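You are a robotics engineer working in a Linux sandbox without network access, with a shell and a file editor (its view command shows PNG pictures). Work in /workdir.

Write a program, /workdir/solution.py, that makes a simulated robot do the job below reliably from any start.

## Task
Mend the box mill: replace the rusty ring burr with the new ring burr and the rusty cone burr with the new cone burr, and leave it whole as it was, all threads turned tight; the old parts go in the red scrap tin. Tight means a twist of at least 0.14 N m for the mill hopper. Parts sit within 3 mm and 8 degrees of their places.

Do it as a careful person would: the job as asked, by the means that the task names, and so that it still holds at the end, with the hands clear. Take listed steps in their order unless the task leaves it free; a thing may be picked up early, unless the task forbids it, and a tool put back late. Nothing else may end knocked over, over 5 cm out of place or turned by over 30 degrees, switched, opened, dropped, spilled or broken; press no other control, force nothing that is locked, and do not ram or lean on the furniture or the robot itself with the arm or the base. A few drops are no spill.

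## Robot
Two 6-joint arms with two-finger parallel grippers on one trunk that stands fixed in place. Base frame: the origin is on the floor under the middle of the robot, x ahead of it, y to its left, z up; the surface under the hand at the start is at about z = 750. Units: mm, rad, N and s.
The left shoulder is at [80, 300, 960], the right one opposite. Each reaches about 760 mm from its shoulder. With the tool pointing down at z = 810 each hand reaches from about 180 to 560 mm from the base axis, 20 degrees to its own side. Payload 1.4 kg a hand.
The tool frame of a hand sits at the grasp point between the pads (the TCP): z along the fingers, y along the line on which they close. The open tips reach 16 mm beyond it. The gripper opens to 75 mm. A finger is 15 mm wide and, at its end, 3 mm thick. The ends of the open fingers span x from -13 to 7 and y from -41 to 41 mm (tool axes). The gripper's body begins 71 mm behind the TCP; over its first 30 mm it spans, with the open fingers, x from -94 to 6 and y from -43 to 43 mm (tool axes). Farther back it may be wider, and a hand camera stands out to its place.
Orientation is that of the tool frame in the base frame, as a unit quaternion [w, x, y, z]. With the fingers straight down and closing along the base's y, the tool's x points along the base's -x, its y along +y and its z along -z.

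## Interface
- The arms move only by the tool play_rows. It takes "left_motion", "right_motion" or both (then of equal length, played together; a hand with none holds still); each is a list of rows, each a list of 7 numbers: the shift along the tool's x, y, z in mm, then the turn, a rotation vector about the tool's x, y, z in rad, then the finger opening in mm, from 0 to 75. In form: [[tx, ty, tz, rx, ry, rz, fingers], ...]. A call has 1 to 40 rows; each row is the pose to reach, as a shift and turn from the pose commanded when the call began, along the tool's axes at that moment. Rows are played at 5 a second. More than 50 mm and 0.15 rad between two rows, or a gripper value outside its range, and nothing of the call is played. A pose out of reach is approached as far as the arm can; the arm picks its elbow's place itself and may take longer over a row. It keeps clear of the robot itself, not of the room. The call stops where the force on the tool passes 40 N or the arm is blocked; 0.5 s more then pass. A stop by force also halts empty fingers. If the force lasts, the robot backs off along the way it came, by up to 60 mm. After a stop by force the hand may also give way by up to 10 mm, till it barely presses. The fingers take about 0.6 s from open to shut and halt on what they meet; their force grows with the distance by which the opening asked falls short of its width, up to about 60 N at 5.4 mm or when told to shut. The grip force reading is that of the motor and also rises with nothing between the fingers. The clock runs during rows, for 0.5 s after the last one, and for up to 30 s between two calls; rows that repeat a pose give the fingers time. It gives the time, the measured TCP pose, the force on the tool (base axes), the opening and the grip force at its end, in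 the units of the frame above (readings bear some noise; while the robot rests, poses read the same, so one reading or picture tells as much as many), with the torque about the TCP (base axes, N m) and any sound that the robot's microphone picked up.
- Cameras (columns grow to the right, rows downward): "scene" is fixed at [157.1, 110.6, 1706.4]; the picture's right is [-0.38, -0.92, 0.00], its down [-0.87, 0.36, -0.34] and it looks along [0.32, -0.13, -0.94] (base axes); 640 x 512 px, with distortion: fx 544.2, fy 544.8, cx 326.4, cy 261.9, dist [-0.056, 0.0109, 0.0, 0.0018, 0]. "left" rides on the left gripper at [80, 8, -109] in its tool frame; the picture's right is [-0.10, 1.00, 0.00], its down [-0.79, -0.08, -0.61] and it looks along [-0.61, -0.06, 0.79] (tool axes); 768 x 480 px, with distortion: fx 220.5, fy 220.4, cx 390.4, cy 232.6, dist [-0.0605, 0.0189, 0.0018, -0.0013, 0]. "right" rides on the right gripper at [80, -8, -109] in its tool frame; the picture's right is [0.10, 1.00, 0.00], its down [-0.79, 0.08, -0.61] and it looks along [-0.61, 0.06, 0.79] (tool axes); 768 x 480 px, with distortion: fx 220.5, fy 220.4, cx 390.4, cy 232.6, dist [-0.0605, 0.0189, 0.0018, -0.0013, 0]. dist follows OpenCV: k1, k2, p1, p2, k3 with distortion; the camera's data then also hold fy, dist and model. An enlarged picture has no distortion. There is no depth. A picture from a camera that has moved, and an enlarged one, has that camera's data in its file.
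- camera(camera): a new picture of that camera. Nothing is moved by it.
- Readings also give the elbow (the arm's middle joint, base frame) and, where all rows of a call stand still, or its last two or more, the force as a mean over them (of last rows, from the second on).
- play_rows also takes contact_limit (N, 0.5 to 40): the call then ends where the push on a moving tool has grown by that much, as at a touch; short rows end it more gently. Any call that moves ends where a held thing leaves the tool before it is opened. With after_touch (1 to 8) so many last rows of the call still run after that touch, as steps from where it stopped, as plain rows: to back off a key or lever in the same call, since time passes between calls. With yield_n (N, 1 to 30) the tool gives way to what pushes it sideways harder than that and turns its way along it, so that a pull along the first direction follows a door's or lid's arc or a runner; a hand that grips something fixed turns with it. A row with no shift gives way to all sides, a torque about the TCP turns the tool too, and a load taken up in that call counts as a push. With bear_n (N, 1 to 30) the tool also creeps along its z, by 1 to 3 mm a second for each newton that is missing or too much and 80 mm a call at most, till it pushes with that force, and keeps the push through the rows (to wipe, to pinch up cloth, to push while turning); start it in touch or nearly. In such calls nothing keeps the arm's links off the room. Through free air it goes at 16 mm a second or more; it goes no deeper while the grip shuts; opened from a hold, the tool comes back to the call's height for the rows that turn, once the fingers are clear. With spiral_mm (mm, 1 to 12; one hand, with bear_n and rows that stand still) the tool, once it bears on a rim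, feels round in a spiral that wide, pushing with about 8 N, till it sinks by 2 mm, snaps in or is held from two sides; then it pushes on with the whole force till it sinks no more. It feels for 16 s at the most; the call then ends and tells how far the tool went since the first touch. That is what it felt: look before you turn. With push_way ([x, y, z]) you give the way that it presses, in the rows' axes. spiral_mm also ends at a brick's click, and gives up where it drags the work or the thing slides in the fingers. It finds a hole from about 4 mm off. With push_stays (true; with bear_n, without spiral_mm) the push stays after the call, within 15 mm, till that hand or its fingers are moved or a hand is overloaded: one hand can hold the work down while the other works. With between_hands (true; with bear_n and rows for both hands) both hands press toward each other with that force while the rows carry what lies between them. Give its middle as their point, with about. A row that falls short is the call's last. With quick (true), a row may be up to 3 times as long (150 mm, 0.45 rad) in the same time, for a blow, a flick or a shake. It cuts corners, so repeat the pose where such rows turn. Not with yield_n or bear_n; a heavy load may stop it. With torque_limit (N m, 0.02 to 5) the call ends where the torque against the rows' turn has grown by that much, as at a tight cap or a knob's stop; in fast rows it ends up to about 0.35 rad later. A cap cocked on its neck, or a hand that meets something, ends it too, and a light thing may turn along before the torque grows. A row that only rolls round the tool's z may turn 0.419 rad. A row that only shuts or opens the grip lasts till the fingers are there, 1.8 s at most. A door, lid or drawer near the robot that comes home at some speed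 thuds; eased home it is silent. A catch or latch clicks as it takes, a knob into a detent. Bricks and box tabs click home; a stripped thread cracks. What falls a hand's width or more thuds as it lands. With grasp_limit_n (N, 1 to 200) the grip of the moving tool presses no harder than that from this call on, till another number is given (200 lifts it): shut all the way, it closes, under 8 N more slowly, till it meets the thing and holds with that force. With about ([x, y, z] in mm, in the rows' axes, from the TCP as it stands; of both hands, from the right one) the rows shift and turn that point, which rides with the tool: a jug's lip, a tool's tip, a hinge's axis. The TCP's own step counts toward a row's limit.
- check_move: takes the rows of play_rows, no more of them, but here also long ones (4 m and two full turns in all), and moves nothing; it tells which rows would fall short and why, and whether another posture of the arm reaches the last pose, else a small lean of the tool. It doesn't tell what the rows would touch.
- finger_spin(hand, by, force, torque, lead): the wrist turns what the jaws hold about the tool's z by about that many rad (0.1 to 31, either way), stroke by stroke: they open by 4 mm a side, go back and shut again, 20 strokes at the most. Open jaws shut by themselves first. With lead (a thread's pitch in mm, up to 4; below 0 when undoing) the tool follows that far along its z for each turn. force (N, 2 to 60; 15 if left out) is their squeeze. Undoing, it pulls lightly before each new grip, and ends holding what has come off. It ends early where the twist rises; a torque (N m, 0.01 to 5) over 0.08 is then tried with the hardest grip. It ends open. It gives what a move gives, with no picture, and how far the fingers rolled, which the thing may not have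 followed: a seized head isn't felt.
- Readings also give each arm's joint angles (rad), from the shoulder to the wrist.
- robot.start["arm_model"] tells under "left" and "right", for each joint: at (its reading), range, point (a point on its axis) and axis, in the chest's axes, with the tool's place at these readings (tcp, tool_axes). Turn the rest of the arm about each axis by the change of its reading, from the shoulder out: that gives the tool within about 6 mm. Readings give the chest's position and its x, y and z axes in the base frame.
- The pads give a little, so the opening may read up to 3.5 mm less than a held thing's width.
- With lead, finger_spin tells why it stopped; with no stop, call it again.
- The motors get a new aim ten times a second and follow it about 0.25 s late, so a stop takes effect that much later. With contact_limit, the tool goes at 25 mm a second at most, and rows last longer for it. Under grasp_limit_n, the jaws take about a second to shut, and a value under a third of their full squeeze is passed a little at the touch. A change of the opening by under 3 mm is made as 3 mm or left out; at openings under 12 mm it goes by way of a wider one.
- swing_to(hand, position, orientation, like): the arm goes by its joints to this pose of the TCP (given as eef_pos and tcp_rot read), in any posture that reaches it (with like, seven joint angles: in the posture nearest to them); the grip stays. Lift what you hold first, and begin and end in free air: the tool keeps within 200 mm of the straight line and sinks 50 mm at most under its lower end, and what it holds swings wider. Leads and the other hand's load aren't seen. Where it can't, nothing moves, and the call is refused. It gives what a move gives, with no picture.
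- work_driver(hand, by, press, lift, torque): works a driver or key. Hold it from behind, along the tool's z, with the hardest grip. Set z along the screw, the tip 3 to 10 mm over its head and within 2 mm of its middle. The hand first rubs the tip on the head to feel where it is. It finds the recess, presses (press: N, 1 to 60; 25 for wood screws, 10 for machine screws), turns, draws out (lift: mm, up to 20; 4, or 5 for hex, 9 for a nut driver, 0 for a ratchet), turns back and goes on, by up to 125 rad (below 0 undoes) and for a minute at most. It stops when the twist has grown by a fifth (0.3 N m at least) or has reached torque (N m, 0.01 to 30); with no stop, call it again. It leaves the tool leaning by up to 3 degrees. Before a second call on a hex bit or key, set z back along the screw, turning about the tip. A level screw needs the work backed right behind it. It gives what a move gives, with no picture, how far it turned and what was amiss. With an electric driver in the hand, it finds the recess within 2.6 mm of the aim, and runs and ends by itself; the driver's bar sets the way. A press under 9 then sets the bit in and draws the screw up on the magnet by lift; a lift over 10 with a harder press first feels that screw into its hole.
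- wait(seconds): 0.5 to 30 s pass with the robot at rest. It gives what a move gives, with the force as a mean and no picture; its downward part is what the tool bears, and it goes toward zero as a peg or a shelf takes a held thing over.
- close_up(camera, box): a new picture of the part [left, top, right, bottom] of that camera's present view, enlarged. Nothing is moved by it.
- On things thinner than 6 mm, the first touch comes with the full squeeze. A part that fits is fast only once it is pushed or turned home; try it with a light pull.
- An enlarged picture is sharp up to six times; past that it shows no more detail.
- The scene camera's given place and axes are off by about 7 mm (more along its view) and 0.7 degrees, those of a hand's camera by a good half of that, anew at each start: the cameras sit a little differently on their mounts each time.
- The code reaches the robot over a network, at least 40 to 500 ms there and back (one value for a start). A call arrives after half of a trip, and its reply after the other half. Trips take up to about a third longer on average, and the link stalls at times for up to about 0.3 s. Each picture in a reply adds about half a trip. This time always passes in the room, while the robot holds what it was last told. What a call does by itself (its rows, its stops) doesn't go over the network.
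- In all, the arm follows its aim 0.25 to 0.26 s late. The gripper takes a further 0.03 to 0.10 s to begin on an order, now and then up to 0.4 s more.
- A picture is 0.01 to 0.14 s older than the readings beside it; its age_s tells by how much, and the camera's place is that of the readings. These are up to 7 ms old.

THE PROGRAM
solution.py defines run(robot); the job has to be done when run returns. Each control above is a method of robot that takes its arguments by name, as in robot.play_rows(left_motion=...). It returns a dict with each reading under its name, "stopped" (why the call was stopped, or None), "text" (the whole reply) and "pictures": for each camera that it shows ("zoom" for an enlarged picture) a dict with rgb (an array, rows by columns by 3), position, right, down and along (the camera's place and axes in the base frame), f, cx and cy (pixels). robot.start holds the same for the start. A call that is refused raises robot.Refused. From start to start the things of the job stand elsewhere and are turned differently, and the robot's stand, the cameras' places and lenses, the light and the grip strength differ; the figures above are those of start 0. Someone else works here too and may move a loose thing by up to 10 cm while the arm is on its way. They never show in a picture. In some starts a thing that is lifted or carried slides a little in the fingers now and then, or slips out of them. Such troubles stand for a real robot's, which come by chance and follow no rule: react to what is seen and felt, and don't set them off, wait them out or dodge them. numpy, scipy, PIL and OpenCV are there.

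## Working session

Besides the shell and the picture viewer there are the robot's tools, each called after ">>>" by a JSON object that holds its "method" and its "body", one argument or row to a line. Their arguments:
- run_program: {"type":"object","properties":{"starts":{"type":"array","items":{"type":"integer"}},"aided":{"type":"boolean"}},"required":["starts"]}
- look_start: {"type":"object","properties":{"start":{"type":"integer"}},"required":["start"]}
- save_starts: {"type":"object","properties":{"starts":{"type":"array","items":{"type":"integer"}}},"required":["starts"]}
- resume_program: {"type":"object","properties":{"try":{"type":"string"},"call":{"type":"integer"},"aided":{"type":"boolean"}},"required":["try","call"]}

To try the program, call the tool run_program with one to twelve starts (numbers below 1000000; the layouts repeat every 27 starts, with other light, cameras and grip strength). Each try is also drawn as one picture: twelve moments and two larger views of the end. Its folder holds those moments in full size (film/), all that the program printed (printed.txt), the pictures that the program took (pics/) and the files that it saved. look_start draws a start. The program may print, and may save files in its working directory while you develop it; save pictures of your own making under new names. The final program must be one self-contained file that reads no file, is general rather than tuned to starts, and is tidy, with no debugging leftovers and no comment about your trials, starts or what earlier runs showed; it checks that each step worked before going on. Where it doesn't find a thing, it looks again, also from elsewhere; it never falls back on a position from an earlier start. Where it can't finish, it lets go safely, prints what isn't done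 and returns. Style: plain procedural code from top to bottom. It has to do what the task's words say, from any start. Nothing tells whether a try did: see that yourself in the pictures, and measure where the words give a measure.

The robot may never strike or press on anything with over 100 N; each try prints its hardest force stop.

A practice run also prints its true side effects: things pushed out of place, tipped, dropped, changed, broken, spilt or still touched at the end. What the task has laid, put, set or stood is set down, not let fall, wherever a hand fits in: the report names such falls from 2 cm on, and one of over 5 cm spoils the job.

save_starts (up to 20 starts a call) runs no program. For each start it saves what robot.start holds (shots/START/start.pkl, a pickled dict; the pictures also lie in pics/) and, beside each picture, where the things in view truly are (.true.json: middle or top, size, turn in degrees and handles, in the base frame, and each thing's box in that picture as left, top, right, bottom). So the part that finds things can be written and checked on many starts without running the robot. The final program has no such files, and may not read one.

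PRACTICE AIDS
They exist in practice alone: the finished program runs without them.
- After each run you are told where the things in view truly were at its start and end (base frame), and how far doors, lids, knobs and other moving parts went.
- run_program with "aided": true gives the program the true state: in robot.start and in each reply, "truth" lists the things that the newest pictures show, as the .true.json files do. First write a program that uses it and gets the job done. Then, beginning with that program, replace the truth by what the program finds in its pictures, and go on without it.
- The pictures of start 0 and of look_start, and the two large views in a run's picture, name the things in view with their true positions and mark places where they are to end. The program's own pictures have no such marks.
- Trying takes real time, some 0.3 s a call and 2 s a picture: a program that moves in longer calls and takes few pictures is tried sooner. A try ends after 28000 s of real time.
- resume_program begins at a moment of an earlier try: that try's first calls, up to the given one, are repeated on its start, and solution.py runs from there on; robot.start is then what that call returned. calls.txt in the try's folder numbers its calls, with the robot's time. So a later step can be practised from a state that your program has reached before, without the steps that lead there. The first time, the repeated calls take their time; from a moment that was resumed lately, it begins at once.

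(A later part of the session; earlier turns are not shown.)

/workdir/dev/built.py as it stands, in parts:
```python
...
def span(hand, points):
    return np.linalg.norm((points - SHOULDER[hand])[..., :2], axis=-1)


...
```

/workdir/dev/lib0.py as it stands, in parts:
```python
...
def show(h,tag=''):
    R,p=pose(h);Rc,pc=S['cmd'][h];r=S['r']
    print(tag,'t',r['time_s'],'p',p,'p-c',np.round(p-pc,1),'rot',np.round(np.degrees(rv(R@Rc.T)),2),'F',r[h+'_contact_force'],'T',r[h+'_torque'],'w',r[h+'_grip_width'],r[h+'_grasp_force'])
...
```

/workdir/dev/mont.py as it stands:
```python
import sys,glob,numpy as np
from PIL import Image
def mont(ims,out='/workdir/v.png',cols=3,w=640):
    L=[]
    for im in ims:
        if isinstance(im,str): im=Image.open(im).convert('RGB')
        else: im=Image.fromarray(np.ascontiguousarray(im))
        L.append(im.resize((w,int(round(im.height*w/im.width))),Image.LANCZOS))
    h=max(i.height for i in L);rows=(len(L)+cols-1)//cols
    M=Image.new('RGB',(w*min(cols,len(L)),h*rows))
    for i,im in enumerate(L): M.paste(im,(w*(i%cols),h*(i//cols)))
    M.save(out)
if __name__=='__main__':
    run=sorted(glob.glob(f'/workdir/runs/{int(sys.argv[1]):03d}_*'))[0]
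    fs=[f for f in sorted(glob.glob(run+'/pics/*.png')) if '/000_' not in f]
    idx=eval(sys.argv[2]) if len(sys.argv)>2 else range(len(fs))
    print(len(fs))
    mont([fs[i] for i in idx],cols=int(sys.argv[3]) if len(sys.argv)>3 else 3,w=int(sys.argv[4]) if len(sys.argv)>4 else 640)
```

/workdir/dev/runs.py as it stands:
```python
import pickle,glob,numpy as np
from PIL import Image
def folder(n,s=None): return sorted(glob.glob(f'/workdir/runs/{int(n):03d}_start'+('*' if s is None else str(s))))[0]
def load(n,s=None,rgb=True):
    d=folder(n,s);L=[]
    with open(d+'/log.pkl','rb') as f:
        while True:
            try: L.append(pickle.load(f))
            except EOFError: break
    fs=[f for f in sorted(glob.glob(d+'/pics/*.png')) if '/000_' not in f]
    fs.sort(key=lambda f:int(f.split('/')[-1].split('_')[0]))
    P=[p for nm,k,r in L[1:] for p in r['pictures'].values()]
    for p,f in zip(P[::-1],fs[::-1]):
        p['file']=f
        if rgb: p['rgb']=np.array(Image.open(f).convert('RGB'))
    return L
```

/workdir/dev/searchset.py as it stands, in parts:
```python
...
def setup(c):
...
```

View /workdir/v.png

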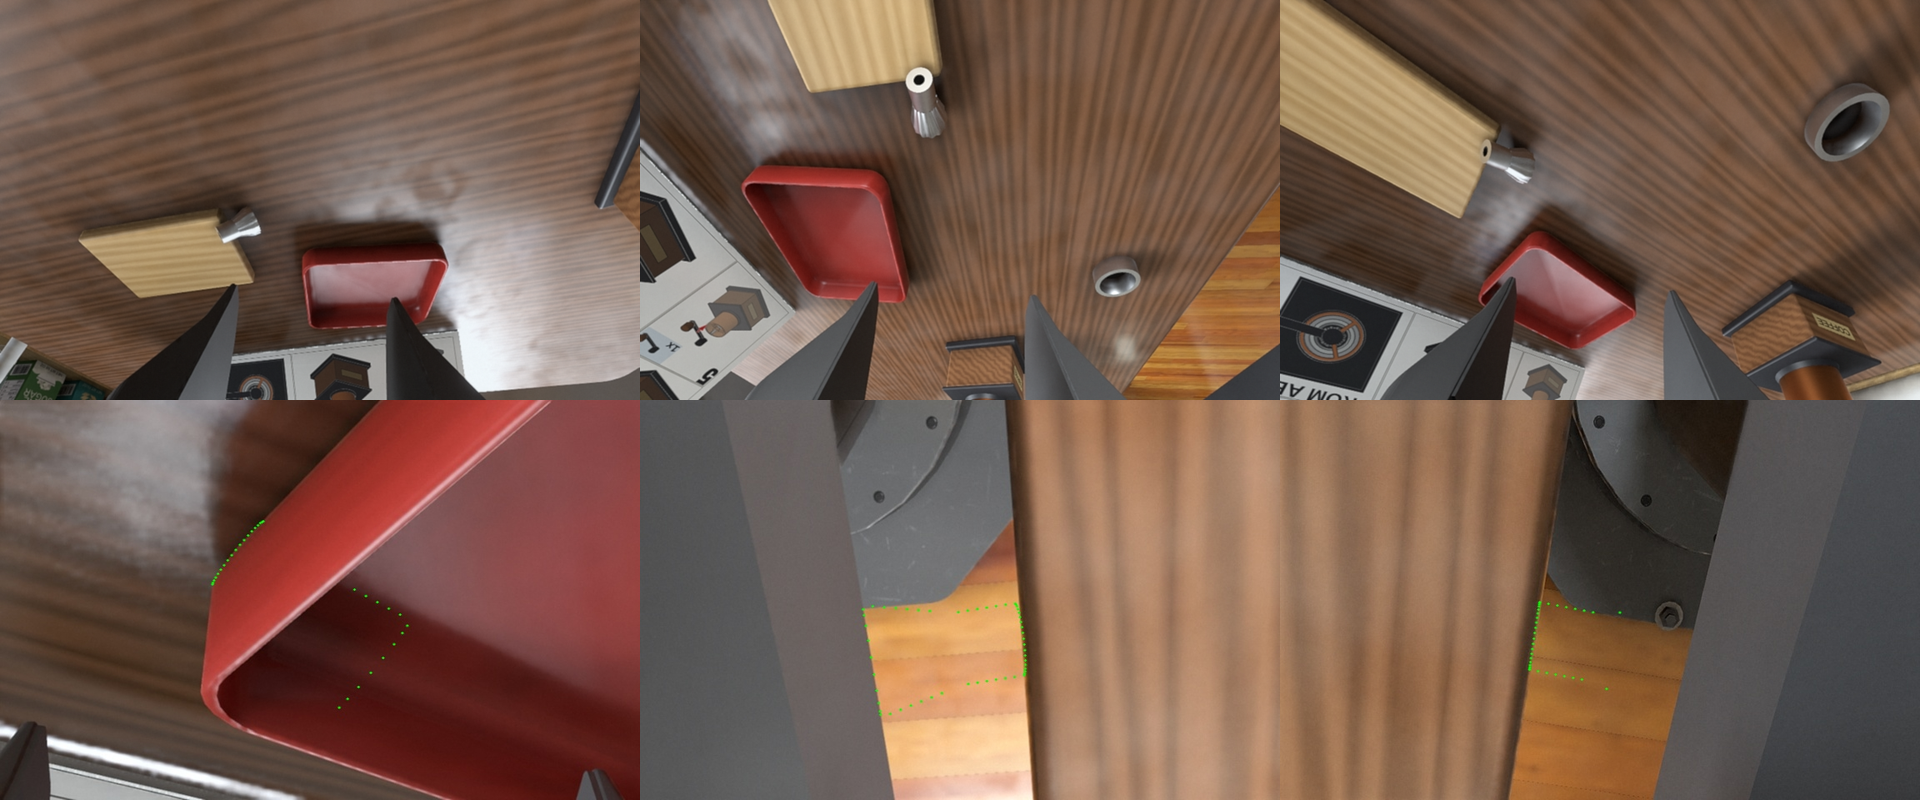

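```bash
cd /workdir && f(){ python3 dev/show.py 28 $1 f | grep -vE ' spot |travel' | awk -F'[][]' -v a=$2 -v b=$3 '$2>=a&&$2<=b || /^Trouble/&&p>=a&&p<=b {print} $2+0>0{p=$2+0}' | cut -c1-${4:-190}; }; echo 55; f 55 218 300; echo 57; f 57 198 349; echo 66; f 66 214 260; echo 73; f 73 199 351
```

```text
55
[218] FORCED DROP rusty cone [493.6 282.92 950.32]
[220] fell rusty cone [481, 286, 852] 0
Trouble: the rusty cone slipped from the fingers
[223] rough mill 0.87 moved [-1.3 -0.1 1. -0.3 -0. -0.2] at [495.8 281.7 751. ]
[229] candidates rusty cone [ 0.42 495.4 279.78 852.47 51.84] [ 0.37 456.69 289.97 838.14 111.23] [ 0.35 451.71 311.73 838.98 109.55]
[231] measure rusty cone 0.29 moved [ 3. -1.4 -2.9 -0.7 -1.8 -1.6] at [492.2 290.2 839.1]
[237] candidates rusty cone [ 0.39 487.5 279.95 856.5 49.28] [ 0.38 375.96 285.28 760.47 97.51] [ 0.37 493.51 276.62 863.21 47.78]
[239] measure rusty cone 0.29 moved [ 1. 1.7 0.4 -1.5 1.5 -2.2] at [492.7 269.5 845.9]
[241] measure rusty cone 0 moved [-12. -12. -3. 0. 0. 0.] at [347.1 273.9 759.7]
[247] candidates rusty cone [ 0.38 487.63 280.63 854.43 47.26] [ 0.35 375.91 297.19 760.56 90.59] [ 0.35 552.57 249.18 863.37 35.36]
[253] candidates rusty cone [ 0.48 205.42 192.71 760.36 92.18] [ 0.48 191.11 229.18 758.12 105.33] [ 0.45 468.57 281.04 876.93 29.32]
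[255] measure rusty cone 0.1 moved [11.5 -4.3 -0.2 0.2 0.3 1.6] at [201.3 195.2 760.8]
[257] measure rusty cone 0.18 moved [-12.6 -0.5 2.9 -0.1 -0.5 -0.4] at [162.1 229. 765.5]
[259] measure rusty cone 0.22 moved [ 1.1 3.1 -3.2 0.5 -1. -0.3] at [461.3 284.1 858.9]
[265] candidates rusty cone [ 0.35 471.41 231.25 873.87 97.69] [ 0.34 434.41 223.83 844.56 97.36] [ 0.32 519.52 77.44 756.86 107.15]
[271] candidates rusty cone [ 0.39 508.83 265.2 855.32 34.87] [ 0.35 512.51 252.85 870.31 29.25] [ 0.34 511.48 259.03 861.97 32.63]
[273] measure rusty cone 0.35 moved [-13.4 15.2 -3.8 6.5 3.1 1.9] at [494.9 290.2 837.6]
[279] candidates rusty cone [ 0.49 445.62 284.92 881.67 29.73] [ 0.46 448.93 276.3 877.37 26.24] [ 0.43 460.44 269.66 862.7 45.69]
[281] measure rusty cone 0.22 moved [12.9 -2.9 -2.3 0.2 -1.3 -0.7] at [456.4 290.2 864.6]
[283] measure rusty cone 0.22 moved [10.6 10.4 -0.1 -0.5 -2.1 -0.9] at [457. 293.8 862.1]
[285] measure rusty cone 0.23 moved [-10.9 6.3 -0.5 -0.5 2.4 0.3] at [437.4 275.3 850.3]
Trouble: the rusty cone is nowhere to be seen
[288] rough mill 0.86 moved [ 0.9 0. 1.4 -0.1 -0.1 -0. ] at [496.7 281.8 751.4]
[294] candidates rusty cone [ 0.46 497.46 281.24 851.24 0.63] [ 0.41 494.4 279.94 854.13 51.57] [ 0.41 471.44 228.12 756.01 106.1 ]
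[296] measure rusty cone 0.73 moved [-1.6 0.7 2.8 0.4 0.2 -0. ] at [495.8 281.8 837. ]
[296] PLAN rusty cone left -> tin 1.87 slant 15 | from [494. 282. 877.] tilt 14 q [ 1.43 0.92 1.59 -0.05] | to [490. 41. 794.] tilt 15 q [ 1.1 0.86 1.58 -0.07] lean 0
[298] measure mill 0.82 moved [0.8 0.4 0.4 0.1 0. 0.3] at [497.5 282.2 750.4]
[300] shut rusty cone in mill [-0.9 -0.2 87. ] lean 0.6 | mill [482, 286, 826] y-77 | true [481, 287, 852] y-70 t0 F [-1.5, -0.1, 1.4] w 13.2
57
[198] FORCED DROP hopper [566.92 179.78 961.16]
[200] fell hopper [549, 175, 864] 0
Trouble: the hopper slipped from the fingers
[203] rough mill 0.72 moved [-0.8 -0.4 0.9 -0.4 0. -0.1] at [568. 180.6 750.9]
[209] candidates hopper [ 0.78 569.99 179.96 862.3 179.52] [ 0.72 570.07 179.91 862.4 0.56] [ 0.37 569.43 179.96 860.88 90.04]
[211] measure hopper 0.85 moved [-0.7 2. 2. 0.2 -0.1 0. ] at [569.2 182.2 889.3]
[211] PLAN hopper left -> side 5.71 slant 125 | from [562. 179. 866.] tilt 55 q [1.82 0.01 2.13 0.56] | to [459. 259. 794.] tilt 17 q [1.1 1.31 1.37 0.72] lean 108
[213] measure mill 0.86 moved [-0.1 0.5 -1.4 0.3 0.2 0.4] at [567.8 181.1 748.6]
[214] measure hopper 0.77 moved [-0.3 -1.4 -0.3 0.3 0.2 0. ] at [569.3 180.5 887.5]
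[216] shut hopper in mill [ 1.5 -0.2 139. ] lean 179.8 | mill [549, 175, 826] y-146 | true [549, 175, 864] y-104 t0 F [0.6, -0.1, 0.6] w 57.1
[217] pulled 4.2 hopper in mill [ 1.1 1.1 143. ] lean 179.2 | mill [549, 175, 826] y-146 | true [548, 174, 867] y-105 t1 F [2.4, 0.6, -7.6] w 57.1
Trouble: the hopper is not yet free
[221] stroke 60 30
[223] measure mill 0.84 moved [ 3. -0.8 2.1 -0.3 -0.4 0.1] at [570.8 180.3 750.7]
[224] measure mill 0.84 moved [-0. 0. 0. -0. -0. 0.] at [570.8 180.3 750.7]
[228] turned hopper in mill [-0.3 -0.1 88.7] lean 0 | mill [549, 174, 826] y-146 | true [548, 175, 864] y15 t0 F [-5.1, 3.4, 0] w 57.1
[231] measure mill 0.83 moved [ 0.8 2.4 -1. -0.1 -0.2 0.1] at [571.6 182.7 749.7]
[235] turned hopper in mill [-0.7 -0. 89. ] lean 0 | mill [549, 174, 826] y-146 | true [549, 175, 864] y109 t1 F [-10.6, 3.4, -1] w 57.4
[238] measure mill 0.9 moved [-3.3 -0.7 0.6 0.1 0.5 -0.2] at [568.3 181.9 750.4]
[238] PLAN hopper left -> table 2.15 slant 25 | from [564. 182. 877.] tilt 25 q [1.16 0.84 1.58 0.15] | to [477. 283. 788.] tilt 25 q [ 1.86 0.44 1.26 -0.62] lean 0
[240] measure mill 0.83 moved [ 0.4 0.2 0.1 -0.1 0.1 -0.1] at [568.7 182.1 750.4]
[244] shut hopper in mill [ 0.1 0.1 89. ] lean 0 | mill [549, 174, 826] y-146 | true [549, 175, 864] y109 t0 F [-0.4, 0.6, 0.7] w 57.4
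[245] pulled 7.6 hopper in mill [-1.2 0.3 96.6] lean 0.6 | mill [549, 174, 826] y-146 | true [548, 175, 871] y109 t1 F [-5.9, 1.5, -2.9] w 57.4
[248] held hopper 0.83 moved [ 0.3 0.3 -1.1 -0.4 -0.1 0. ] at [567.8 182.3 917.8]
[248] PLAN hopper left -> table 1.48 slant 25 | from [564. 183. 956.] tilt 24 q [0.81 1.18 1.57 0.14] | to [477. 283. 788.] tilt 25 q [ 1.85 0.45 1.26 -0.63] lean 0
 [249] play_rows> heard: thud | STOP8
Trouble: the hopper slipped from the fingers
[256] candidates hopper [ 0.75 486.39 232.7 773.28 0.71] [ 0.71 486.27 232.73 773.34 179.39] [ 0.35 503.57 215.23 780.23 85.54]
[258] measure hopper 0.86 moved [-1.1 0.1 0.9 0.5 0.3 0. ] at [485.5 232.5 749.1]
[258] ===== put the rusty cone burr in the tin 589.3
[258] PLAN rusty cone left -> tin 2.37 slant 25 | from [563. 183. 876.] tilt 25 q [1.18 0.83 1.59 0.16] | to [439. -52. 794.] tilt 25 q [1.34 0.57 1.56 0.1 ] lean 0
[260] measure mill 0.79 moved [-0.8 -1.2 -0.4 0.1 0. -0.1] at [568. 180.9 750. ]
[265] shut rusty cone in mill [ 0.2 -0.1 85. ] lean 0 | mill [549, 174, 826] y-146 | true [549, 174, 852] y-146 t0 F [-0.1, -0.9, 0.8] w 14.2
[266] FORCED DROP rusty cone [560.42 180.61 936.46]
[268] fell rusty cone [548, 175, 852] 0
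Trouble: the rusty cone slipped from the fingers
[272] rough mill 0.82 moved [-0.1 -0.2 0.8 -0.6 0. 0. ] at [567.9 180.7 750.8]
[278] candidates rusty cone [ 0.48 561.55 171.49 857.88 48.31] [ 0.45 552.71 176.71 868.89 47.27] [ 0.42 547.08 164.04 860.21 46.67]
[280] measure rusty cone 0.55 moved [13.4 5.1 2.8 2.9 2. 0.1] at [568. 187.2 849.4]
[282] measure rusty cone 0.48 moved [11.7 5. -0.1 2.7 1.7 -0.1] at [557.5 192.1 857.2]
[282] PLAN rusty cone left -> tin 2.65 slant 100 | from [574. 179. 876.] tilt 48 q [ 1.5 0.44 0.93 -0.61] | to [426. -57. 782.] tilt 14 q [0.99 0.92 1.58 0.2 ] lean 86
[284] measure mill 0.8 moved [ 2.7 2.8 -0.3 0.1 -0.2 -0.2] at [570.6 183.5 749.7]
[285] measure rusty cone 0.36 moved [-9.7 9.5 -4.6 4. 0.6 -2.2] at [560.7 199.4 844.5]
Trouble: the rusty cone is not where it was
[289] rough mill 0.81 moved [-3.1 -3.6 0.6 -0.4 -0.1 -0. ] at [567.4 179.9 750.6]
[295] candidates rusty cone [ 0.44 561.74 172.07 857.03 45.79] [ 0.43 554.36 173.74 862.79 48.12] [ 0.38 546.12 164.2 858.98 48.06]
[297] measure rusty cone 0.71 moved [7.3 3.2 4.4 3.9 4.1 1.5] at [562.8 185.8 849.6]
[297] PLAN rusty cone left -> tin 2.8 slant 100 | from [572. 173. 875.] tilt 49 q [ 1.52 0.41 0.93 -0.59] | to [429. -59. 777.] tilt 14 q [0.95 0.93 1.58 0.19] lean 86
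[299] measure mill 0.8 moved [ 3.3 3.3 -0.2 -0. -0.3 0. ] at [570.7 183.2 749.8]
[300] measure rusty cone 0.37 moved [-5. 10.4 -4.9 3.1 0.2 -1.9] at [560.6 199.5 844.4]
Trouble: the rusty cone is not where it was
[304] rough mill 0.81 moved [-3.2 -3.6 0.6 -0.5 -0.1 -0.1] at [567.5 179.6 750.6]
[310] candidates rusty cone [ 0.45 557.67 167.24 856.07 48.56] [ 0.44 557.98 172.17 863.32 51.67] [ 0.43 545.22 164.12 861.09 48.36]
[312] measure rusty cone 0.63 moved [11.6 1.2 -3. 2. 1.6 0.3] at [562.3 179.2 841.9]
[312] PLAN rusty cone left -> tin 5.36 slant 95 | from [573. 166. 868.] tilt 45 q [ 1.16 0.81 0.86 -0.71] | to [421. -53. 778.] tilt 10 q [0.89 1.03 1.55 0.19] lean 85
[314] measure mill 0.79 moved [ 3.2 1.3 -0. -0.3 -0.2 -0. ] at [570.6 180.9 750. ]
[315] measure rusty cone 0.16 moved [-21.8 23.9 -3.6 1.3 0.7 -0.1] at [543.4 204.7 838.2]
Trouble: the rusty cone is not where it was
[318] rough mill 0.81 moved [-3.4 -1.9 0.5 -0.4 -0. -0. ] at [567.2 178.9 750.5]
[324] candidates rusty cone [ 0.45 552.51 176.63 869.71 48.11] [ 0.45 558.82 171.86 861.69 48.5 ] [ 0.44 544.63 163.67 861.91 49. ]
[326] measure rusty cone 0.48 moved [ 8.3 -2. -3.3 2.3 2. 0.5] at [554.1 185.3 855. ]
[328] measure rusty cone 0.54 moved [10.9 5.7 3. 1.4 3.9 3.2] at [563.8 188.9 853.4]
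[330] measure rusty cone 0.48 moved [10.7 8.1 3.1 1.2 0.1 -0.7] at [548.1 182.3 853.9]
[330] PLAN rusty cone left -> tin 2.52 slant 100 | from [573. 175. 879.] tilt 48 q [ 1.5 0.45 0.93 -0.61] | to [429. -59. 777.] tilt 14 q [0.95 0.93 1.58 0.19] lean 86
[332] measure mill 0.82 moved [ 3.8 3.4 0.1 0. -0.3 0. ] at [571. 182.3 750.1]
[333] measure rusty cone 0.23 moved [-4.9 27.7 -3.6 0.5 0.1 -0.3] at [562.2 219.9 850. ]
Trouble: the rusty cone is not where it was
[337] rough mill 0.81 moved [-4. -3.3 -0.1 -0.5 -0. -0. ] at [567. 179. 749.9]
[343] candidates rusty cone [ 0.45 561.21 172.5 857.91 47.57] [ 0.42 559.28 163.98 851.19 47.57] [ 0.41 545.46 164.32 859.98 48.01]
[345] measure rusty cone 0.64 moved [ 9.8 -1.7 -2.8 2. 2.5 1.3] at [564.6 181.6 843.6]
[345] PLAN rusty cone left -> tin 3.67 slant 95 | from [573. 168. 870.] tilt 44 q [ 1.43 0.52 0.99 -0.61] | to [428. -45. 778.] tilt 9 q [0.82 1.09 1.56 0.17] lean 86
[347] measure mill 0.81 moved [ 3.3 2.6 -0.2 -0. -0.3 -0.1] at [570.3 181.5 749.8]
[348] measure rusty cone 0.34 moved [-7. 13.5 1.1 4.3 0.9 -2. ] at [560.5 197.8 844.5]
Trouble: the rusty cone is not where it was
66
[214] FORCED DROP rusty cone [468.36 189.01 955.2 ]
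[216] fell rusty cone [484, 190, 852] 0
Trouble: the rusty cone slipped from the fingers
[219] rough mill 0.9 moved [ 1.1 -1.3 0.3 -0.7 -0.2 -0.3] at [472.5 186.1 750.3]
[225] candidates rusty cone [ 0.41 473.48 189.16 854.75 53.91] [ 0.38 456.6 191.61 875.1 49.87] [ 0.37 497.26 49.47 754.37 114.45]
[227] measure rusty cone 0.3 moved [-5.7 -0.7 3.6 -1.6 1.6 2.9] at [455.7 194.9 848.3]
[229] measure rusty cone 0.49 moved [ 2.2 -12.2 -3.1 6.3 1.9 -1.1] at [453.5 191.3 861.1]
[235] candidates rusty cone [ 0.55 454.86 129.29 756.46 107.18] [ 0.51 314.42 163.24 765.75 2.67] [ 0.4 532.04 40.52 761.83 110.28]
[237] measure rusty cone 0 moved [10. 8. 3. 0. 0. 0.] at [479.4 144.5 764.5]
[239] measure rusty cone 0.78 moved [-5.1 -3.1 3.4 -0.9 2.7 -0. ] at [310.1 160.2 752.1]
[239] PLAN rusty cone left -> tin 1.7 slant 5 | from [309. 161. 792.] tilt 5 q [2.16 0.46 1.61 0.47] | to [478. -2. 795.] tilt 15 q [ 0.95 0.83 1.52 -0.23] lean 10
[241] measure rusty cone 0.76 moved [ 1.4 1.4 -0.8 1. -0.9 0. ] at [311.5 161.6 751.3]
[246] shut rusty cone middle [311.3 161.5 768.3] lean 1 | true [484, 190, 852] y-67 t0 F [-0.8, 0.5, -0.6] w 14.3
[249] held rusty cone 0.74 moved [-0.2 -0.1 0. -0.3 -0. -0. ] at [310.5 162. 791.4]
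[249] PLAN rusty cone left -> tin 0.84 slant 5 | from [310. 162. 832.] tilt 6 q [2.11 0.62 1.63 0.48] | to [478. -3. 796.] tilt 15 q [ 0.95 0.83 1.52 -0.23] lean 10
[251] measure tin 0.77 moved [-22.5 -19.4 1.8 0.2 -0.1 -0.8] at [479.4 -35. 751.8]
[252] held rusty cone 0.67 moved [ 0.3 0. -0.5 0.7 0. 0.1] at [481.9 -6.9 793.9]
[256] down rusty cone middle [459.8 -26.9 776.1] lean 10 | true [484, 190, 852] y-67 t0 F [-0.5, 0.2, 0.6] w 14.0
[259] measure rusty cone 0.78 moved [ 2.8 -4.8 3.6 -1.6 -0. -0. ] at [461.5 -30. 757.6]
[259] left rusty cone middle [461.5 -29.6 774.6] lean 2 | true [484, 190, 852] y-67 t0 F [-1, 1.1, -1.3] w 36.1
[259] ===== put the rusty ring burr in the tin 525.8
[259] PLAN rusty ring left -> tin 2.57 slant 25 | from [469. 188. 862.] tilt 25 q [ 1.78 0.45 1.49 -0.17] | to [497. -42. 782.] tilt 25 q [ 1.01 0.59 1.5 -0.17] lean 0
73
[199] FORCED DROP rusty cone [474.19 264.78 954.21]
[201] fell rusty cone [478, 259, 852] 0
Trouble: the rusty cone slipped from the fingers
[204] rough mill 0.9 moved [-0.1 1.6 0.3 0.2 -0.3 0.1] at [479.5 264.3 750.3]
[210] candidates rusty cone [ 0.41 389.8 326.64 756.46 103.42] [ 0.41 476.26 245.85 854.63 50.63] [ 0.39 466.36 249.54 868.19 51.93]
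[212] measure rusty cone 0.04 moved [12.5 1.2 3.1 0.1 0.1 0. ] at [392.9 341.5 763.5]
[214] measure rusty cone 0.41 moved [-4.6 8.1 0.2 -3.5 -4.3 0.4] at [461. 261.7 844. ]
[216] measure rusty cone 0.43 moved [ 9.2 9.8 0.1 2.9 -0.7 -3.6] at [464. 266. 857.8]
[222] candidates rusty cone [ 0.39 471.37 270.62 863.45 48.99] [ 0.38 495.21 207.13 756.42 97.99] [ 0.37 422.03 315.5 761.04 90.8 ]
[224] measure rusty cone 0.27 moved [-3.5 -4.3 0.8 0.3 0. 0.2] at [475.3 276.8 853.1]
[230] candidates rusty cone [ 0.42 446.56 242.14 761.45 89.79] [ 0.35 460.9 257.42 862.74 42.67] [ 0.35 391.21 326.75 758.96 101.6 ]
[232] measure rusty cone 0.19 moved [-13.8 10.2 -3.3 5. -3.6 -0.5] at [422.7 238.6 758.1]
[239] candidates rusty cone [ 0.43 379.09 325.18 761.18 88.84] [ 0.42 404.88 278.6 861.8 46.84] [ 0.42 167.11 190.58 760.96 93.11]
[241] measure rusty cone 0.01 moved [ 2.4 4.8 2.8 -0.5 -0.2 0.7] at [386.4 313.8 763.6]
[243] measure rusty cone 0.17 moved [-14.9 13.4 -3.4 3. 2.5 -1.4] at [379.3 298.4 846.8]
[245] measure rusty cone 0.14 moved [ 0.4 -4.1 -0.1 0.9 2.3 1.2] at [183.2 180.1 761.8]
[251] candidates rusty cone [ 0.38 491.11 238.69 881.69 32.56] [ 0.37 459.57 261.95 856.04 31.1 ] [ 0.35 525.52 -16.8 759.18 103.45]
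[253] measure rusty cone 0.09 moved [-11.1 11.8 3.3 -0.2 0.7 -0.3] at [474.5 243.1 870.7]
[259] candidates rusty cone [ 0.32 488.59 248.99 861.91 47.49] [ 0.32 489.01 263.19 839.31 98.9 ] [ 0.32 487.66 268.39 854.26 49.03]
[265] candidates rusty cone [ 0.45 417.69 280.34 876.76 47.45] [ 0.41 416.99 288.06 882.54 48.97] [ 0.41 627.71 498.34 756.94 108.28]
[267] measure rusty cone 0.15 moved [ 14. -11.3 -2.7 -0.2 -2.4 -2.3] at [438.7 279.4 862.6]
[269] measure rusty cone 0.18 moved [ 10.2 -12.5 2.9 -1. -0.4 -1. ] at [434.3 286.3 874.3]
Trouble: the rusty cone is nowhere to be seen
[271] rough mill 0.89 moved [-0.1 -0.4 0. 0.2 -0.2 -0. ] at [479.4 263.9 750. ]
[277] candidates rusty cone [ 0.43 471.87 253.14 864.8 49.2 ] [ 0.42 460.17 245.13 871.42 47.92] [ 0.4 476.92 245.78 854.39 49.03]
[279] measure rusty cone 0.48 moved [-0.1 -4.1 2.9 3.1 2.3 -1.5] at [461.1 256.2 856.6]
[281] measure rusty cone 0.42 moved [-3. -7. -0.1 4.3 2.2 -2.8] at [446.4 244.6 859.9]
[283] measure rusty cone 0.54 moved [ 0.1 6.9 -2.8 -2. -2.3 0.4] at [466.7 260.3 840.4]
[283] PLAN rusty cone left -> tin 4.73 slant 55 | from [481. 250. 873.] tilt 9 q [ 1.34 1.01 1.47 -0.46] | to [458. -96. 793.] tilt 45 q [ 1.57 -0.04 1.56 0.03] lean 10
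[285] measure mill 0.83 moved [-0.6 -0.6 -0.1 -0.1 0.1 0.1] at [478.8 263.3 749.9]
[286] measure rusty cone 0.61 moved [ -7.3 -26.7 -3.1 3.8 5. -0.2] at [459. 233.1 837.2]
[288] measure rusty cone 0.42 moved [ 4.1 -6.8 -2.6 3.8 4.8 -0.3] at [463.1 226.3 834.7]
[290] measure rusty cone 0.59 moved [-2.2 -2.5 0.2 3.3 4.6 0.1] at [460.9 223.8 834.9]
Trouble: the rusty cone lies otherwise than it seemed
[291] PLAN rusty cone left -> tin 2.73 slant 65 | from [482. 207. 858.] tilt 9 q [ 1.18 1.11 1.69 -0.24] | to [475. -58. 791.] tilt 55 q [ 1.74 -0.27 2.01 0.38] lean 10
[293] measure rusty cone 0.42 moved [-3.3 -2.1 3.7 -0.7 -1.1 -0.2] at [457.6 221.8 838.6]
[294] measure rusty cone 0.43 moved [-1.4 0.7 2.9 0. -0. -0.1] at [456.3 222.5 841.5]
Trouble: the fingers missed the rusty cone
[301] rough mill 0.82 moved [ 0.1 1.4 2. 1.1 -1.1 0.3] at [478.9 264.7 752. ]
[307] candidates rusty cone [ 0.42 423.78 252.94 754.45 104.92] [ 0.41 472.84 249.31 861.26 50.09] [ 0.4 458.15 247.59 875.04 45.6 ]
[309] measure rusty cone 0.27 moved [ 4.1 -0.6 -3.3 0.5 1.4 -0.4] at [443.6 247.6 755.5]
[311] measure rusty cone 0.44 moved [ 1.2 -3.6 -2.6 4.7 0.3 -4.8] at [462.5 251.8 847.8]
[313] measure rusty cone 0.63 moved [ 6.8 2.8 -2. 5.9 4.4 -2.9] at [454.6 256.7 861.2]
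[313] PLAN rusty cone left -> tin 7.13 slant 80 | from [474. 249. 887.] tilt 39 q [ 1.26 1.19 0.87 -0.9 ] | to [460. -54. 778.] tilt 6 q [ 0.82 1.12 1.65 -1.83] lean 86
[315] measure mill 0.77 moved [-1.1 -1. 0.2 -0.3 0.4 -0.8] at [477.8 263.7 750.2]
[316] measure rusty cone 0.18 moved [-5.7 17.3 -3.3 -1.8 -1.3 1. ] at [448.4 273.8 858.2]
Trouble: the rusty cone is not where it was
[320] rough mill 0.9 moved [ 1.3 -0.2 0.3 0.1 -0.2 0.4] at [479.2 263.5 750.3]
[326] candidates rusty cone [ 0.48 457.32 247.69 876.94 51.16] [ 0.45 424.01 253.97 752.88 104.73] [ 0.44 472.89 253.41 864.85 50.75]
[328] measure rusty cone 0.4 moved [ -1.5 -10.6 -2.9 2.3 0.7 -1.9] at [444.7 244.3 863.4]
[330] measure rusty cone 0.25 moved [ 5.4 -2.2 -3.3 0.4 1.8 0.4] at [445.1 246.9 753.9]
[332] measure rusty cone 0.42 moved [-3.1 -9.6 -3. 2.2 0.9 -1.7] at [458.7 251. 851.1]
[338] candidates rusty cone [ 0.49 420.24 259.92 755.73 109.56] [ 0.36 482.56 259.9 844.49 95.07] [ 0.36 383.33 160.95 760.89 93.01]
[340] measure rusty cone 0.44 moved [ 6.7 -4.9 2.8 -4.9 2. 4.7] at [437.4 267.2 764.2]
[346] candidates rusty cone [ 0.42 423.97 255.77 753.99 107.73] [ 0.39 429.72 254.26 755.6 98.29] [ 0.33 429.49 254.39 760.74 91.79]
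[348] measure rusty cone 0.13 moved [ 3.7 1.8 -2.9 0. -0.9 -0.8] at [443.2 253. 756.3]
[350] measure rusty cone 0.64 moved [ 1.8 -3.2 3. 5.3 -4.9 2.9] at [442.2 264. 761. ]
Trouble: no hand can move the rusty cone
```

```bash
cd /workdir && cat > dev/span.sh <<'E'
#!/bin/bash
# span.sh run start from to [width]
python3 /workdir/dev/show.py $1 $2 f | grep -vE ' spot |travel' | awk -F'[][]' -v a=$3 -v b=$4 '/^\[/{p=$2+0} p>=a&&p<=b {print}' | cut -c1-${5:-190}
E
chmod +x dev/span.sh; dev/span.sh 28 63 98 165; echo; dev/span.sh 28 74 145 215
```

```text
[98] FORCED DROP crank [371.17 309.44 941.33]
[100] fell crank [473, 416, 760] 93
Trouble: the crank slipped from the fingers
[104] rough mill 0.92 moved [-1.3 -1.2 0.7 0. 0.1 -0.2] at [429.1 234.6 750.7]
[110] candidates crank [ 0.51 470.3 416.07 756.52 95.36] [ 0.38 372.64 251.47 834.27 85.17] [ 0.37 476.03 422.13 759.37 88.1 ]
[112] measure crank 0.69 moved [-0.3 3.6 3.4 3.4 0.3 1. ] at [453.6 392.6 760.9]
[112] PLAN crank left -> side 4.79 slant 90 | from [443. 404. 770.] tilt 3 q [ 1.66 0.68 1.5 -1.02] | to [290. 155. 771.] tilt 0 q [ 2.17 0.51 1.53 -0.57] lean 90
[114] measure crank 0.87 moved [-0.2 -2.1 0. -0.3 0.6 -0.5] at [453.5 390.5 760.9]
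[117] shut crank middle [469.6 417.7 761.1] lean 92 | true [475, 416, 761] y40 t89 F [0.8, 0.8, 0.9] w 18.6
[120] held crank 0.94 moved [ 1.3 0.2 -0.1 2. 2.2 -1.1] at [454.2 389.1 800.3]
[120] PLAN crank left -> side 4.41 slant 87 | from [443. 402. 809.] tilt 3 q [ 1.6 0.82 1.5 -1.03] | to [289. 157. 769.] tilt 3 q [ 2.24 0.43 1.52 -0.58] lean 90
[122] held crank 0.91 moved [-0.1 -0. 0.1 0.3 -0.3 0.4] at [295.9 141.3 802.8]
[124] down crank middle [319.1 161. 760.1] lean 90 | true [323, 160, 761] y18 t88 F [-1.4, -0.1, 2.6] w 18.6
[127] measure crank 0.85 moved [-0.3 0.8 0.3 -2.7 -0.8 0.8] at [294.2 142. 760.5]
[127] left crank middle [319.4 161.2 760.4] lean 93 | true [323, 160, 760] y18 t93 F [0.6, -1.1, -1.5] w 39.6
[127] PLAN crank left -> side 4.42 slant 90 | from [289. 157. 770.] tilt 3 q [ 2.23 0.44 1.51 -0.6 ] | to [290. 155. 771.] tilt 0 q [ 2.17 0.51 1.53 -0.57] lean 90
[129] measure crank 0.88 moved [-1. -0.9 -0.2 0.1 -0.1 -0.1] at [293.3 141.1 760.3]
[133] shut crank middle [318.5 160.2 760.3] lean 93 | true [324, 159, 761] y18 t87 F [-1, -0.6, 1.2] w 18.6
[136] held crank 0.92 moved [ 0.2 -0.3 -0.3 3.9 2.1 -0.5] at [293.3 140.3 799.4]
[136] PLAN crank left -> side 3.2 slant 86 | from [288. 157. 808.] tilt 2 q [ 2.18 0.6 1.52 -0.6 ] | to [289. 157. 770.] tilt 4 q [ 2.24 0.43 1.49 -0.61] lean 90
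[138] held crank 0.92 moved [ 0. -0.1 -0.1 0.2 0.1 -0. ] at [294.6 139.5 803.7]
[140] down crank middle [320.4 159.8 760.6] lean 90 | true [325, 159, 761] y19 t89 F [-0.1, 0.2, 1.7] w 18.6
[143] measure crank 0.86 moved [ 1.8 -1. -1.6 -2. -2.5 1.7] at [296.6 139.9 760.4]
[143] left crank middle [321.2 159.7 760.5] lean 93 | true [325, 159, 760] y20 t93 F [-0.5, 0.5, -2.8] w 39.6
[143] PLAN crank left -> side 4.49 slant 90 | from [291. 155. 770.] tilt 3 q [ 2.21 0.44 1.52 -0.57] | to [290. 155. 771.] tilt 0 q [ 2.17 0.51 1.53 -0.57] lean 90
[145] measure crank 0.88 moved [-0.9 -0.8 -0.1 -0. 0.2 -0.4] at [295.8 139. 760.3]
[147] shut crank middle [320.5 158.7 760.3] lean 93 | true [326, 158, 761] y20 t87 F [1.1, 0.6, 0.3] w 18.6
[150] held crank 0.92 moved [ 0.3 -0.1 -0.2 4. 2.2 -0.3] at [295.8 138.8 800. ]
[150] PLAN crank left -> side 3.26 slant 86 | from [290. 154. 810.] tilt 3 q [ 2.16 0.61 1.52 -0.57] | to [289. 157. 771.] tilt 4 q [ 2.24 0.42 1.5 -0.6 ] lean 90
[152] held crank 0.92 moved [-0.1 0. 0. 0.2 0.1 0. ] at [295. 140.5 802.3]
[155] down crank middle [320. 159.8 760.4] lean 90 | true [325, 159, 761] y18 t89 F [-0.5, 1, 2.8] w 18.6
[158] measure crank 0.86 moved [ 1.1 0.2 -0.6 -2.4 -1.7 1. ] at [295.9 141.1 760.9]
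[158] left crank middle [320.8 160.6 760.7] lean 93 | true [325, 160, 760] y19 t93 F [0, -0.3, -3.2] w 39.6
[158] PLAN crank left -> side 4.29 slant 90 | from [290. 156. 770.] tilt 3 q [ 2.22 0.45 1.51 -0.59] | to [290. 155. 771.] tilt 0 q [ 2.17 0.51 1.53 -0.57] lean 90
[160] measure crank 0.87 moved [-0.8 -1.1 -0.5 0.2 0.1 -0.3] at [295.1 140.1 760.4]
[162] shut crank middle [320.1 159.4 760.2] lean 93 | true [325, 159, 761] y19 t88 F [-1.3, 1.8, 0.2] w 18.6
[165] held crank 0.92 moved [ 0.7 0. -0.2 2.8 1.4 -0. ] at [296. 138.7 800. ]
[165] PLAN crank left -> side 3.01 slant 87 | from [291. 154. 810.] tilt 3 q [ 2.16 0.62 1.51 -0.59] | to [290. 156. 772.] tilt 3 q [ 2.22 0.46 1.5 -0.59] lean 90

[145] FORCED DROP crank [492.35 299.17 941.84]
[147] fell crank [452, 212, 760] 93
Trouble: the crank slipped from the fingers
[151] rough mill 0.84 moved [-0.6 1.4 0.4 -0. 0. 0.3] at [491.6 297.7 750.4]
[157] candidates crank [ 0.65 450.94 219.65 762.43 91.49] [ 0.42 450.9 268. 760.38 78.25] [ 0.4 448.81 279.07 763.09 84.93]
[159] measure crank 0.77 moved [-0.4 -2. -3.3 -2. 0.5 0.2] at [423.5 234.1 759. ]
[159] PLAN crank left -> side 8.6 slant 80 | from [420. 217. 769.] tilt 10 q [ 1.85 0.64 1.74 -1.33] | to [392. 174. 771.] tilt 10 q [ 2.04 0.52 1.75 -1.66] lean 90
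[161] measure crank 0.76 moved [-0.9 1.8 0.6 3.5 -1.5 0.2] at [422.6 235.9 759.6]
[163] shut crank middle [449.7 219.6 759.8] lean 93 | true [452, 213, 760] y-13 t93 F [-0.5, 0.6, 0.1] w 18.4
[166] held crank 0.81 moved [-1. -1.3 0.3 1. 0.2 -0.2] at [420.7 232.9 799.6]
[166] PLAN crank left -> side 4.56 slant 81 | from [417. 217. 807.] tilt 13 q [ 1.82 0.76 1.81 -1.29] | to [393. 175. 770.] tilt 9 q [ 2.03 0.53 1.73 -1.67] lean 90
[168] held crank 0.76 moved [ 0.2 0.3 0.5 0.2 0.7 -0.4] at [404.6 188. 802.3]
[171] down crank middle [421.2 158.9 760.3] lean 90 | true [421, 153, 761] y-39 t89 F [0.3, 1.3, 2.5] w 18.4
[174] measure crank 0.79 moved [ 0.4 -1.6 -0.8 2.1 -3.3 0.4] at [403.8 185.4 760.9]
[174] left crank middle [420.6 158.6 760.7] lean 94 | true [421, 152, 760] y-39 t93 F [-1.7, 1.4, -0.8] w 40.4
[174] PLAN crank right -> side 5.16 slant 65 | from [391. 170. 769.] tilt 29 q [0.98 0.49 1.64 0.03] | to [329. -93. 770.] tilt 25 q [ 2.28 0.01 1.41 -0.43] lean 90
[179] measure crank 0.86 moved [-14.7 6.9 5.9 0.1 -1. -0.2] at [389.1 192.2 766.9]
[181] measure crank 0.85 moved [-2.3 1.8 1.1 0.2 -0.2 0.2] at [386.8 194. 767.9]
Trouble: the fingers missed the crank
[192] candidates crank [ 0.63 420.25 158.29 761.1 94.07] [ 0.43 429.87 75.07 758.9 62.03] [ 0.43 439.34 86.57 759.62 62.76]
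[194] measure crank 0.76 moved [-0.6 0.1 2.3 1.8 -0.4 0.5] at [402.9 185.2 763.4]
[194] PLAN crank right -> side 4.31 slant 70 | from [390. 170. 771.] tilt 26 q [0.84 0.63 1.63 0.03] | to [331. -88. 771.] tilt 20 q [ 2.18 0.12 1.52 -0.24] lean 90
[198] measure crank 0.87 moved [-13.3 7.4 3.8 -1.6 0.2 -0.5] at [389.6 192.6 767.2]
[200] measure crank 0.85 moved [-2.7 2. 1.1 0.5 -0.3 0.3] at [387. 194.6 768.2]
[205] shut crank middle [403.9 167.9 768.1] lean 95 | true [420, 153, 760] y-39 t93 F [1.5, 3.5, 0.8] w 18.4
[208] held crank 0.84 moved [-1.1 -0.5 -0.4 -0.5 1.1 0.6] at [386.5 195.3 811.7]
[208] PLAN crank right -> side 3.55 slant 69 | from [375. 182. 818.] tilt 25 q [0.69 0.81 1.67 0.06] | to [332. -87. 769.] tilt 21 q [ 2.21 0.08 1.52 -0.25] lean 90
[210] held crank 0.77 moved [ 0.1 0.3 -0.1 0.3 -0.6 -0.7] at [341.2 -71.6 802.3]
[212] down crank middle [360.7 -99.6 763.2] lean 90 | true [376, -111, 761] y-39 t88 F [-2.3, -2.1, 5.8] w 18.4
[215] measure crank 0.87 moved [ 2. 0.7 2.2 2.2 -3.9 -0.7] at [344.9 -72.7 763.5]
[215] left crank middle [361.7 -99.5 763.6] lean 94 | true [376, -111, 760] y-40 t93 F [1.6, 0.6, -3.8] w 40.5
[215] PLAN crank right -> side 3.53 slant 85 | from [334. -86. 772.] tilt 9 q [ 1.95 0.41 1.59 -0.23] | to [333. -86. 771.] tilt 5 q [ 1.86 0.52 1.57 -0.23] lean 90
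```

```bash
cd /workdir && time python3 dev/searchset.py > /tmp/ss.txt; wc -l /tmp/ss.txt; grep '^28' /tmp/ss.txt | cut -c1-120; du -sh runs; df -h /workdir | tail -1
```

```text
141 /tmp/ss.txt
28/55/51 new ring ([514.0, -95.0, 776.0], 0) [ 490. -146.  750.]
28/55/76 new ring ([463.0, 28.0, 764.0], 0) [438.  87. 750.]
28/55/103 new cone ([446.0, -210.0, 783.0], 0) [ 490. -146.  750.]
28/55/143 crank ([490.0, 253.0, 907.0], 0) [540. 280. 750.]
28/55/229 rusty cone ([481.0, 286.0, 852.0], 0) [540. 281. 750.]
28/55/237 rusty cone ([481.0, 286.0, 852.0], 0) [493. 283. 750.]
28/55/247 rusty cone ([481.0, 286.0, 852.0], 0) [492. 284. 750.]
28/55/253 rusty cone ([481.0, 286.0, 852.0], 0) [322. 283. 750.]
28/55/265 rusty cone ([481.0, 286.0, 852.0], 0) [493. 116. 750.]
28/55/271 rusty cone ([481.0, 286.0, 852.0], 0) [664. 284. 750.]
28/55/279 rusty cone ([481.0, 286.0, 852.0], 0) [492. 453. 750.]
28/55/294 rusty cone ([481.0, 286.0, 852.0], 0) [541. 282. 750.]
28/55/332 rusty ring ([482.0, 286.0, 845.0], 0) [540. 280. 750.]
28/57/56 new ring ([516.0, -193.0, 776.0], 0) [ 477. -255.  750.]
28/57/82 new cone ([454.0, -273.0, 783.0], 0) [ 476. -255.  750.]
28/57/120 crank ([521.0, 154.0, 907.0], 0) [629. 161. 750.]
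28/57/209 hopper ([549.0, 175.0, 864.0], 0) [628. 163. 750.]
28/57/256 hopper ([467.0, 226.0, 775.0], 0) [482. 281. 750.]
28/57/278 rusty cone ([548.0, 175.0, 852.0], 0) [628. 163. 750.]
28/57/295 rusty cone ([548.0, 175.0, 852.0], 0) [627. 162. 750.]
28/57/310 rusty cone ([548.0, 175.0, 852.0], 0) [628. 162. 750.]
28/57/324 rusty cone ([548.0, 175.0, 852.0], 0) [629. 161. 750.]
28/57/343 rusty cone ([548.0, 175.0, 852.0], 0) [628. 161. 750.]
28/61/43 new ring ([472.0, -187.0, 776.0], 0) [ 478. -205.  750.]
28/61/68 new cone ([452.0, -133.0, 783.0], 0) [ 479. -205.  750.]
28/61/93 new cone ([449.0, -134.0, 783.0], 0) [ 442. -141.  750.]
28/61/114 new cone ([312.0, 112.0, 759.0], 97) [341. 146. 750.]
28/63/43 new ring ([480.0, -145.0, 776.0], 0) [ 446. -201.  750.]
28/63/67 new cone ([452.0, -226.0, 783.0], 0) [ 446. -200.  750.]
28/63/110 crank ([473.0, 416.0, 760.0], 93) [366. 311. 750.]
28/64/46 new ring ([484.0, -140.0, 770.0], 36) [ 535. -201.  750.]
28/64/73 new cone ([505.0, -267.0, 783.0], 0) [ 534. -201.  750.]
28/64/91 new cone ([505.0, -119.0, 767.0], 60) [490. -42. 750.]
28/65/39 new ring ([475.0, -180.0, 771.0], 40) [ 491. -102.  750.]
28/65/64 new cone ([567.0, -42.0, 759.0], 97) [ 490. -101.  750.]
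28/65/122 crank ([429.0, 258.0, 760.0], 93) [426. 244. 750.]
28/66/43 new ring ([457.0, -222.0, 776.0], 0) [ 503. -252.  750.]
28/66/68 new cone ([488.0, -285.0, 783.0], 0) [ 502. -251.  750.]
28/66/92 new cone ([489.0, -286.0, 783.0], 0) [ 513. -224.  750.]
28/66/190 hopper ([485.0, 190.0, 883.0], 11) [521. 174. 750.]
28/66/225 rusty cone ([484.0, 190.0, 852.0], 0) [521. 173. 750.]
28/66/235 rusty cone ([484.0, 190.0, 852.0], 0) [467. 188. 750.]
28/66/278 rusty ring ([478.0, 192.0, 854.0], 4) [522. 173. 750.]
28/66/306 new ring ([303.0, 59.0, 760.0], 0) [317.  65. 750.]
28/66/354 new cone ([476.0, -23.0, 771.0], 0) [339. 167. 750.]
28/66/360 new cone ([476.0, -23.0, 771.0], 0) [337. 165. 750.]
28/66/368 new cone ([476.0, -23.0, 771.0], 0) [173. 168. 750.]
28/68/60 new ring ([529.0, -302.0, 776.0], 0) [ 472. -239.  750.]
28/68/84 new ring ([412.0, 24.0, 760.0], 0) [345.  87. 750.]
28/68/95 new cone ([407.0, -188.0, 759.0], 97) [ 472. -240.  750.]
28/68/213 rusty cone ([390.0, 172.0, 759.0], 97) [527.  18. 750.]
28/68/221 rusty cone ([390.0, 172.0, 759.0], 97) [526.  16. 750.]
28/68/231 rusty cone ([390.0, 172.0, 759.0], 97) [358.  18. 750.]
28/68/274 rusty ring ([513.0, 204.0, 845.0], 0) [555. 126. 750.]
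28/68/314 rusty ring ([563.0, 23.0, 769.0], 16) [563.  19. 750.]
28/68/326 rusty ring ([563.0, 23.0, 769.0], 16) [561.  17. 750.]
28/68/338 rusty ring ([563.0, 23.0, 769.0], 16) [394.  19. 750.]
28/68/349 rusty ring ([563.0, 23.0, 769.0], 16) [ 564. -158.  750.]
28/68/363 rusty ring ([563.0, 23.0, 769.0], 16) [562. 185. 750.]
28/68/379 new ring ([362.0, 10.0, 760.0], 0) [409.  18. 750.]
28/68/430 new cone ([535.0, 16.0, 771.0], 0) [320.   6. 750.]
28/68/444 new cone ([535.0, 16.0, 771.0], 0) [156. -16. 750.]
28/70/54 new ring ([445.0, -215.0, 776.0], 0) [ 474. -261.  750.]
28/70/80 new cone ([411.0, -276.0, 759.0], 97) [ 474. -260.  750.]
28/70/195 rusty cone ([453.0, 183.0, 852.0], 0) [493. 168. 750.]
28/70/235 rusty ring ([454.0, 183.0, 845.0], 0) [493. 168. 750.]
28/70/309 new cone ([560.0, 347.0, 759.0], 97) [495. 170. 750.]
28/70/315 new cone ([560.0, 347.0, 759.0], 97) [443. 184. 750.]
28/70/321 new cone ([560.0, 347.0, 759.0], 97) [443. 186. 750.]
28/70/327 new cone ([560.0, 347.0, 759.0], 97) [272. 186. 750.]
28/70/339 new cone ([560.0, 347.0, 759.0], 97) [444.  17. 750.]
28/70/349 new cone ([560.0, 347.0, 759.0], 97) [612. 184. 750.]
28/70/482 crank ([410.0, 347.0, 765.0], 0) [399. 325. 750.]
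28/71/53 new ring ([516.0, -121.0, 771.0], 43) [ 534. -197.  750.]
28/71/72 new ring ([530.0, -109.0, 771.0], 90) [ 508. -124.  750.]
28/71/104 new cone ([507.0, -269.0, 783.0], 0) [ 533. -197.  750.]
28/71/140 crank ([428.0, 295.0, 765.0], 0) [395. 352. 750.]
28/71/215 rusty cone ([411.0, 240.0, 767.0], 0) [537. 220. 750.]
28/71/254 rusty ring ([497.0, 222.0, 845.0], 0) [536. 221. 750.]
28/71/427 crank ([427.0, 296.0, 765.0], 0) [416. 338. 750.]
28/73/43 new ring ([539.0, -190.0, 770.0], 39) [ 485. -250.  750.]
28/73/70 new ring ([435.0, 40.0, 760.0], 0) [338. 100. 750.]
28/73/81 new cone ([453.0, -290.0, 783.0], 0) [ 485. -252.  750.]
28/73/123 crank ([457.0, 231.0, 907.0], 0) [526. 260. 750.]
28/73/210 rusty cone ([478.0, 259.0, 852.0], 0) [525. 261. 750.]
28/73/222 rusty cone ([478.0, 259.0, 852.0], 0) [475. 264. 750.]
28/73/230 rusty cone ([478.0, 259.0, 852.0], 0) [475. 266. 750.]
28/73/239 rusty cone ([478.0, 259.0, 852.0], 0) [305. 264. 750.]
28/73/251 rusty cone ([478.0, 259.0, 852.0], 0) [476.  97. 750.]
28/73/259 rusty cone ([478.0, 259.0, 852.0], 0) [645. 264. 750.]
28/73/265 rusty cone ([478.0, 259.0, 852.0], 0) [475. 434. 750.]
28/73/277 rusty cone ([478.0, 259.0, 852.0], 0) [525. 259. 750.]
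28/73/307 rusty cone ([478.0, 259.0, 852.0], 0) [524. 261. 750.]
28/73/326 rusty cone ([478.0, 259.0, 852.0], 0) [525. 259. 750.]
28/73/338 rusty cone ([478.0, 259.0, 852.0], 0) [451. 256. 750.]
28/73/346 rusty cone ([478.0, 259.0, 852.0], 0) [450. 258. 750.]
28/74/43 new ring ([461.0, -110.0, 776.0], 0) [ 473. -146.  750.]
28/74/70 new ring ([460.0, -112.0, 776.0], 0) [ 446. -106.  750.]
28/74/95 new cone ([565.0, -94.0, 759.0], 97) [ 473. -147.  750.]
28/74/157 crank ([452.0, 212.0, 760.0], 93) [535. 296. 750.]
28/74/192 crank ([421.0, 152.0, 760.0], 93) [383. 197. 750.]
28/74/276 crank ([370.0, -101.0, 760.0], 93) [339. -74. 750.]
3.1G	runs
/dev/vda        252G  5.4G   76G   7% /
real	0m26.277s
user	0m23.135s
sys	0m1.910s
```

```bash
cd /workdir && cat > dev/seeset.py <<'E'
import sys;sys.path.insert(0,'/workdir/dev')
from searchset import *
from mont import mont
C={c['tag']:c for c in pickle.load(open('/workdir/dev/searchset.pkl','rb'))}
if __name__=='__main__':
    ims=[]
    for t in sys.argv[1:]:
        pics,_=setup(C[t]);ims+=[p['rgb'] for p in pics]
    mont(ims)
E
python3 dev/seeset.py 28/57/278 28/68/231 28/71/215 28/68/314
```

```text
(no output)
```

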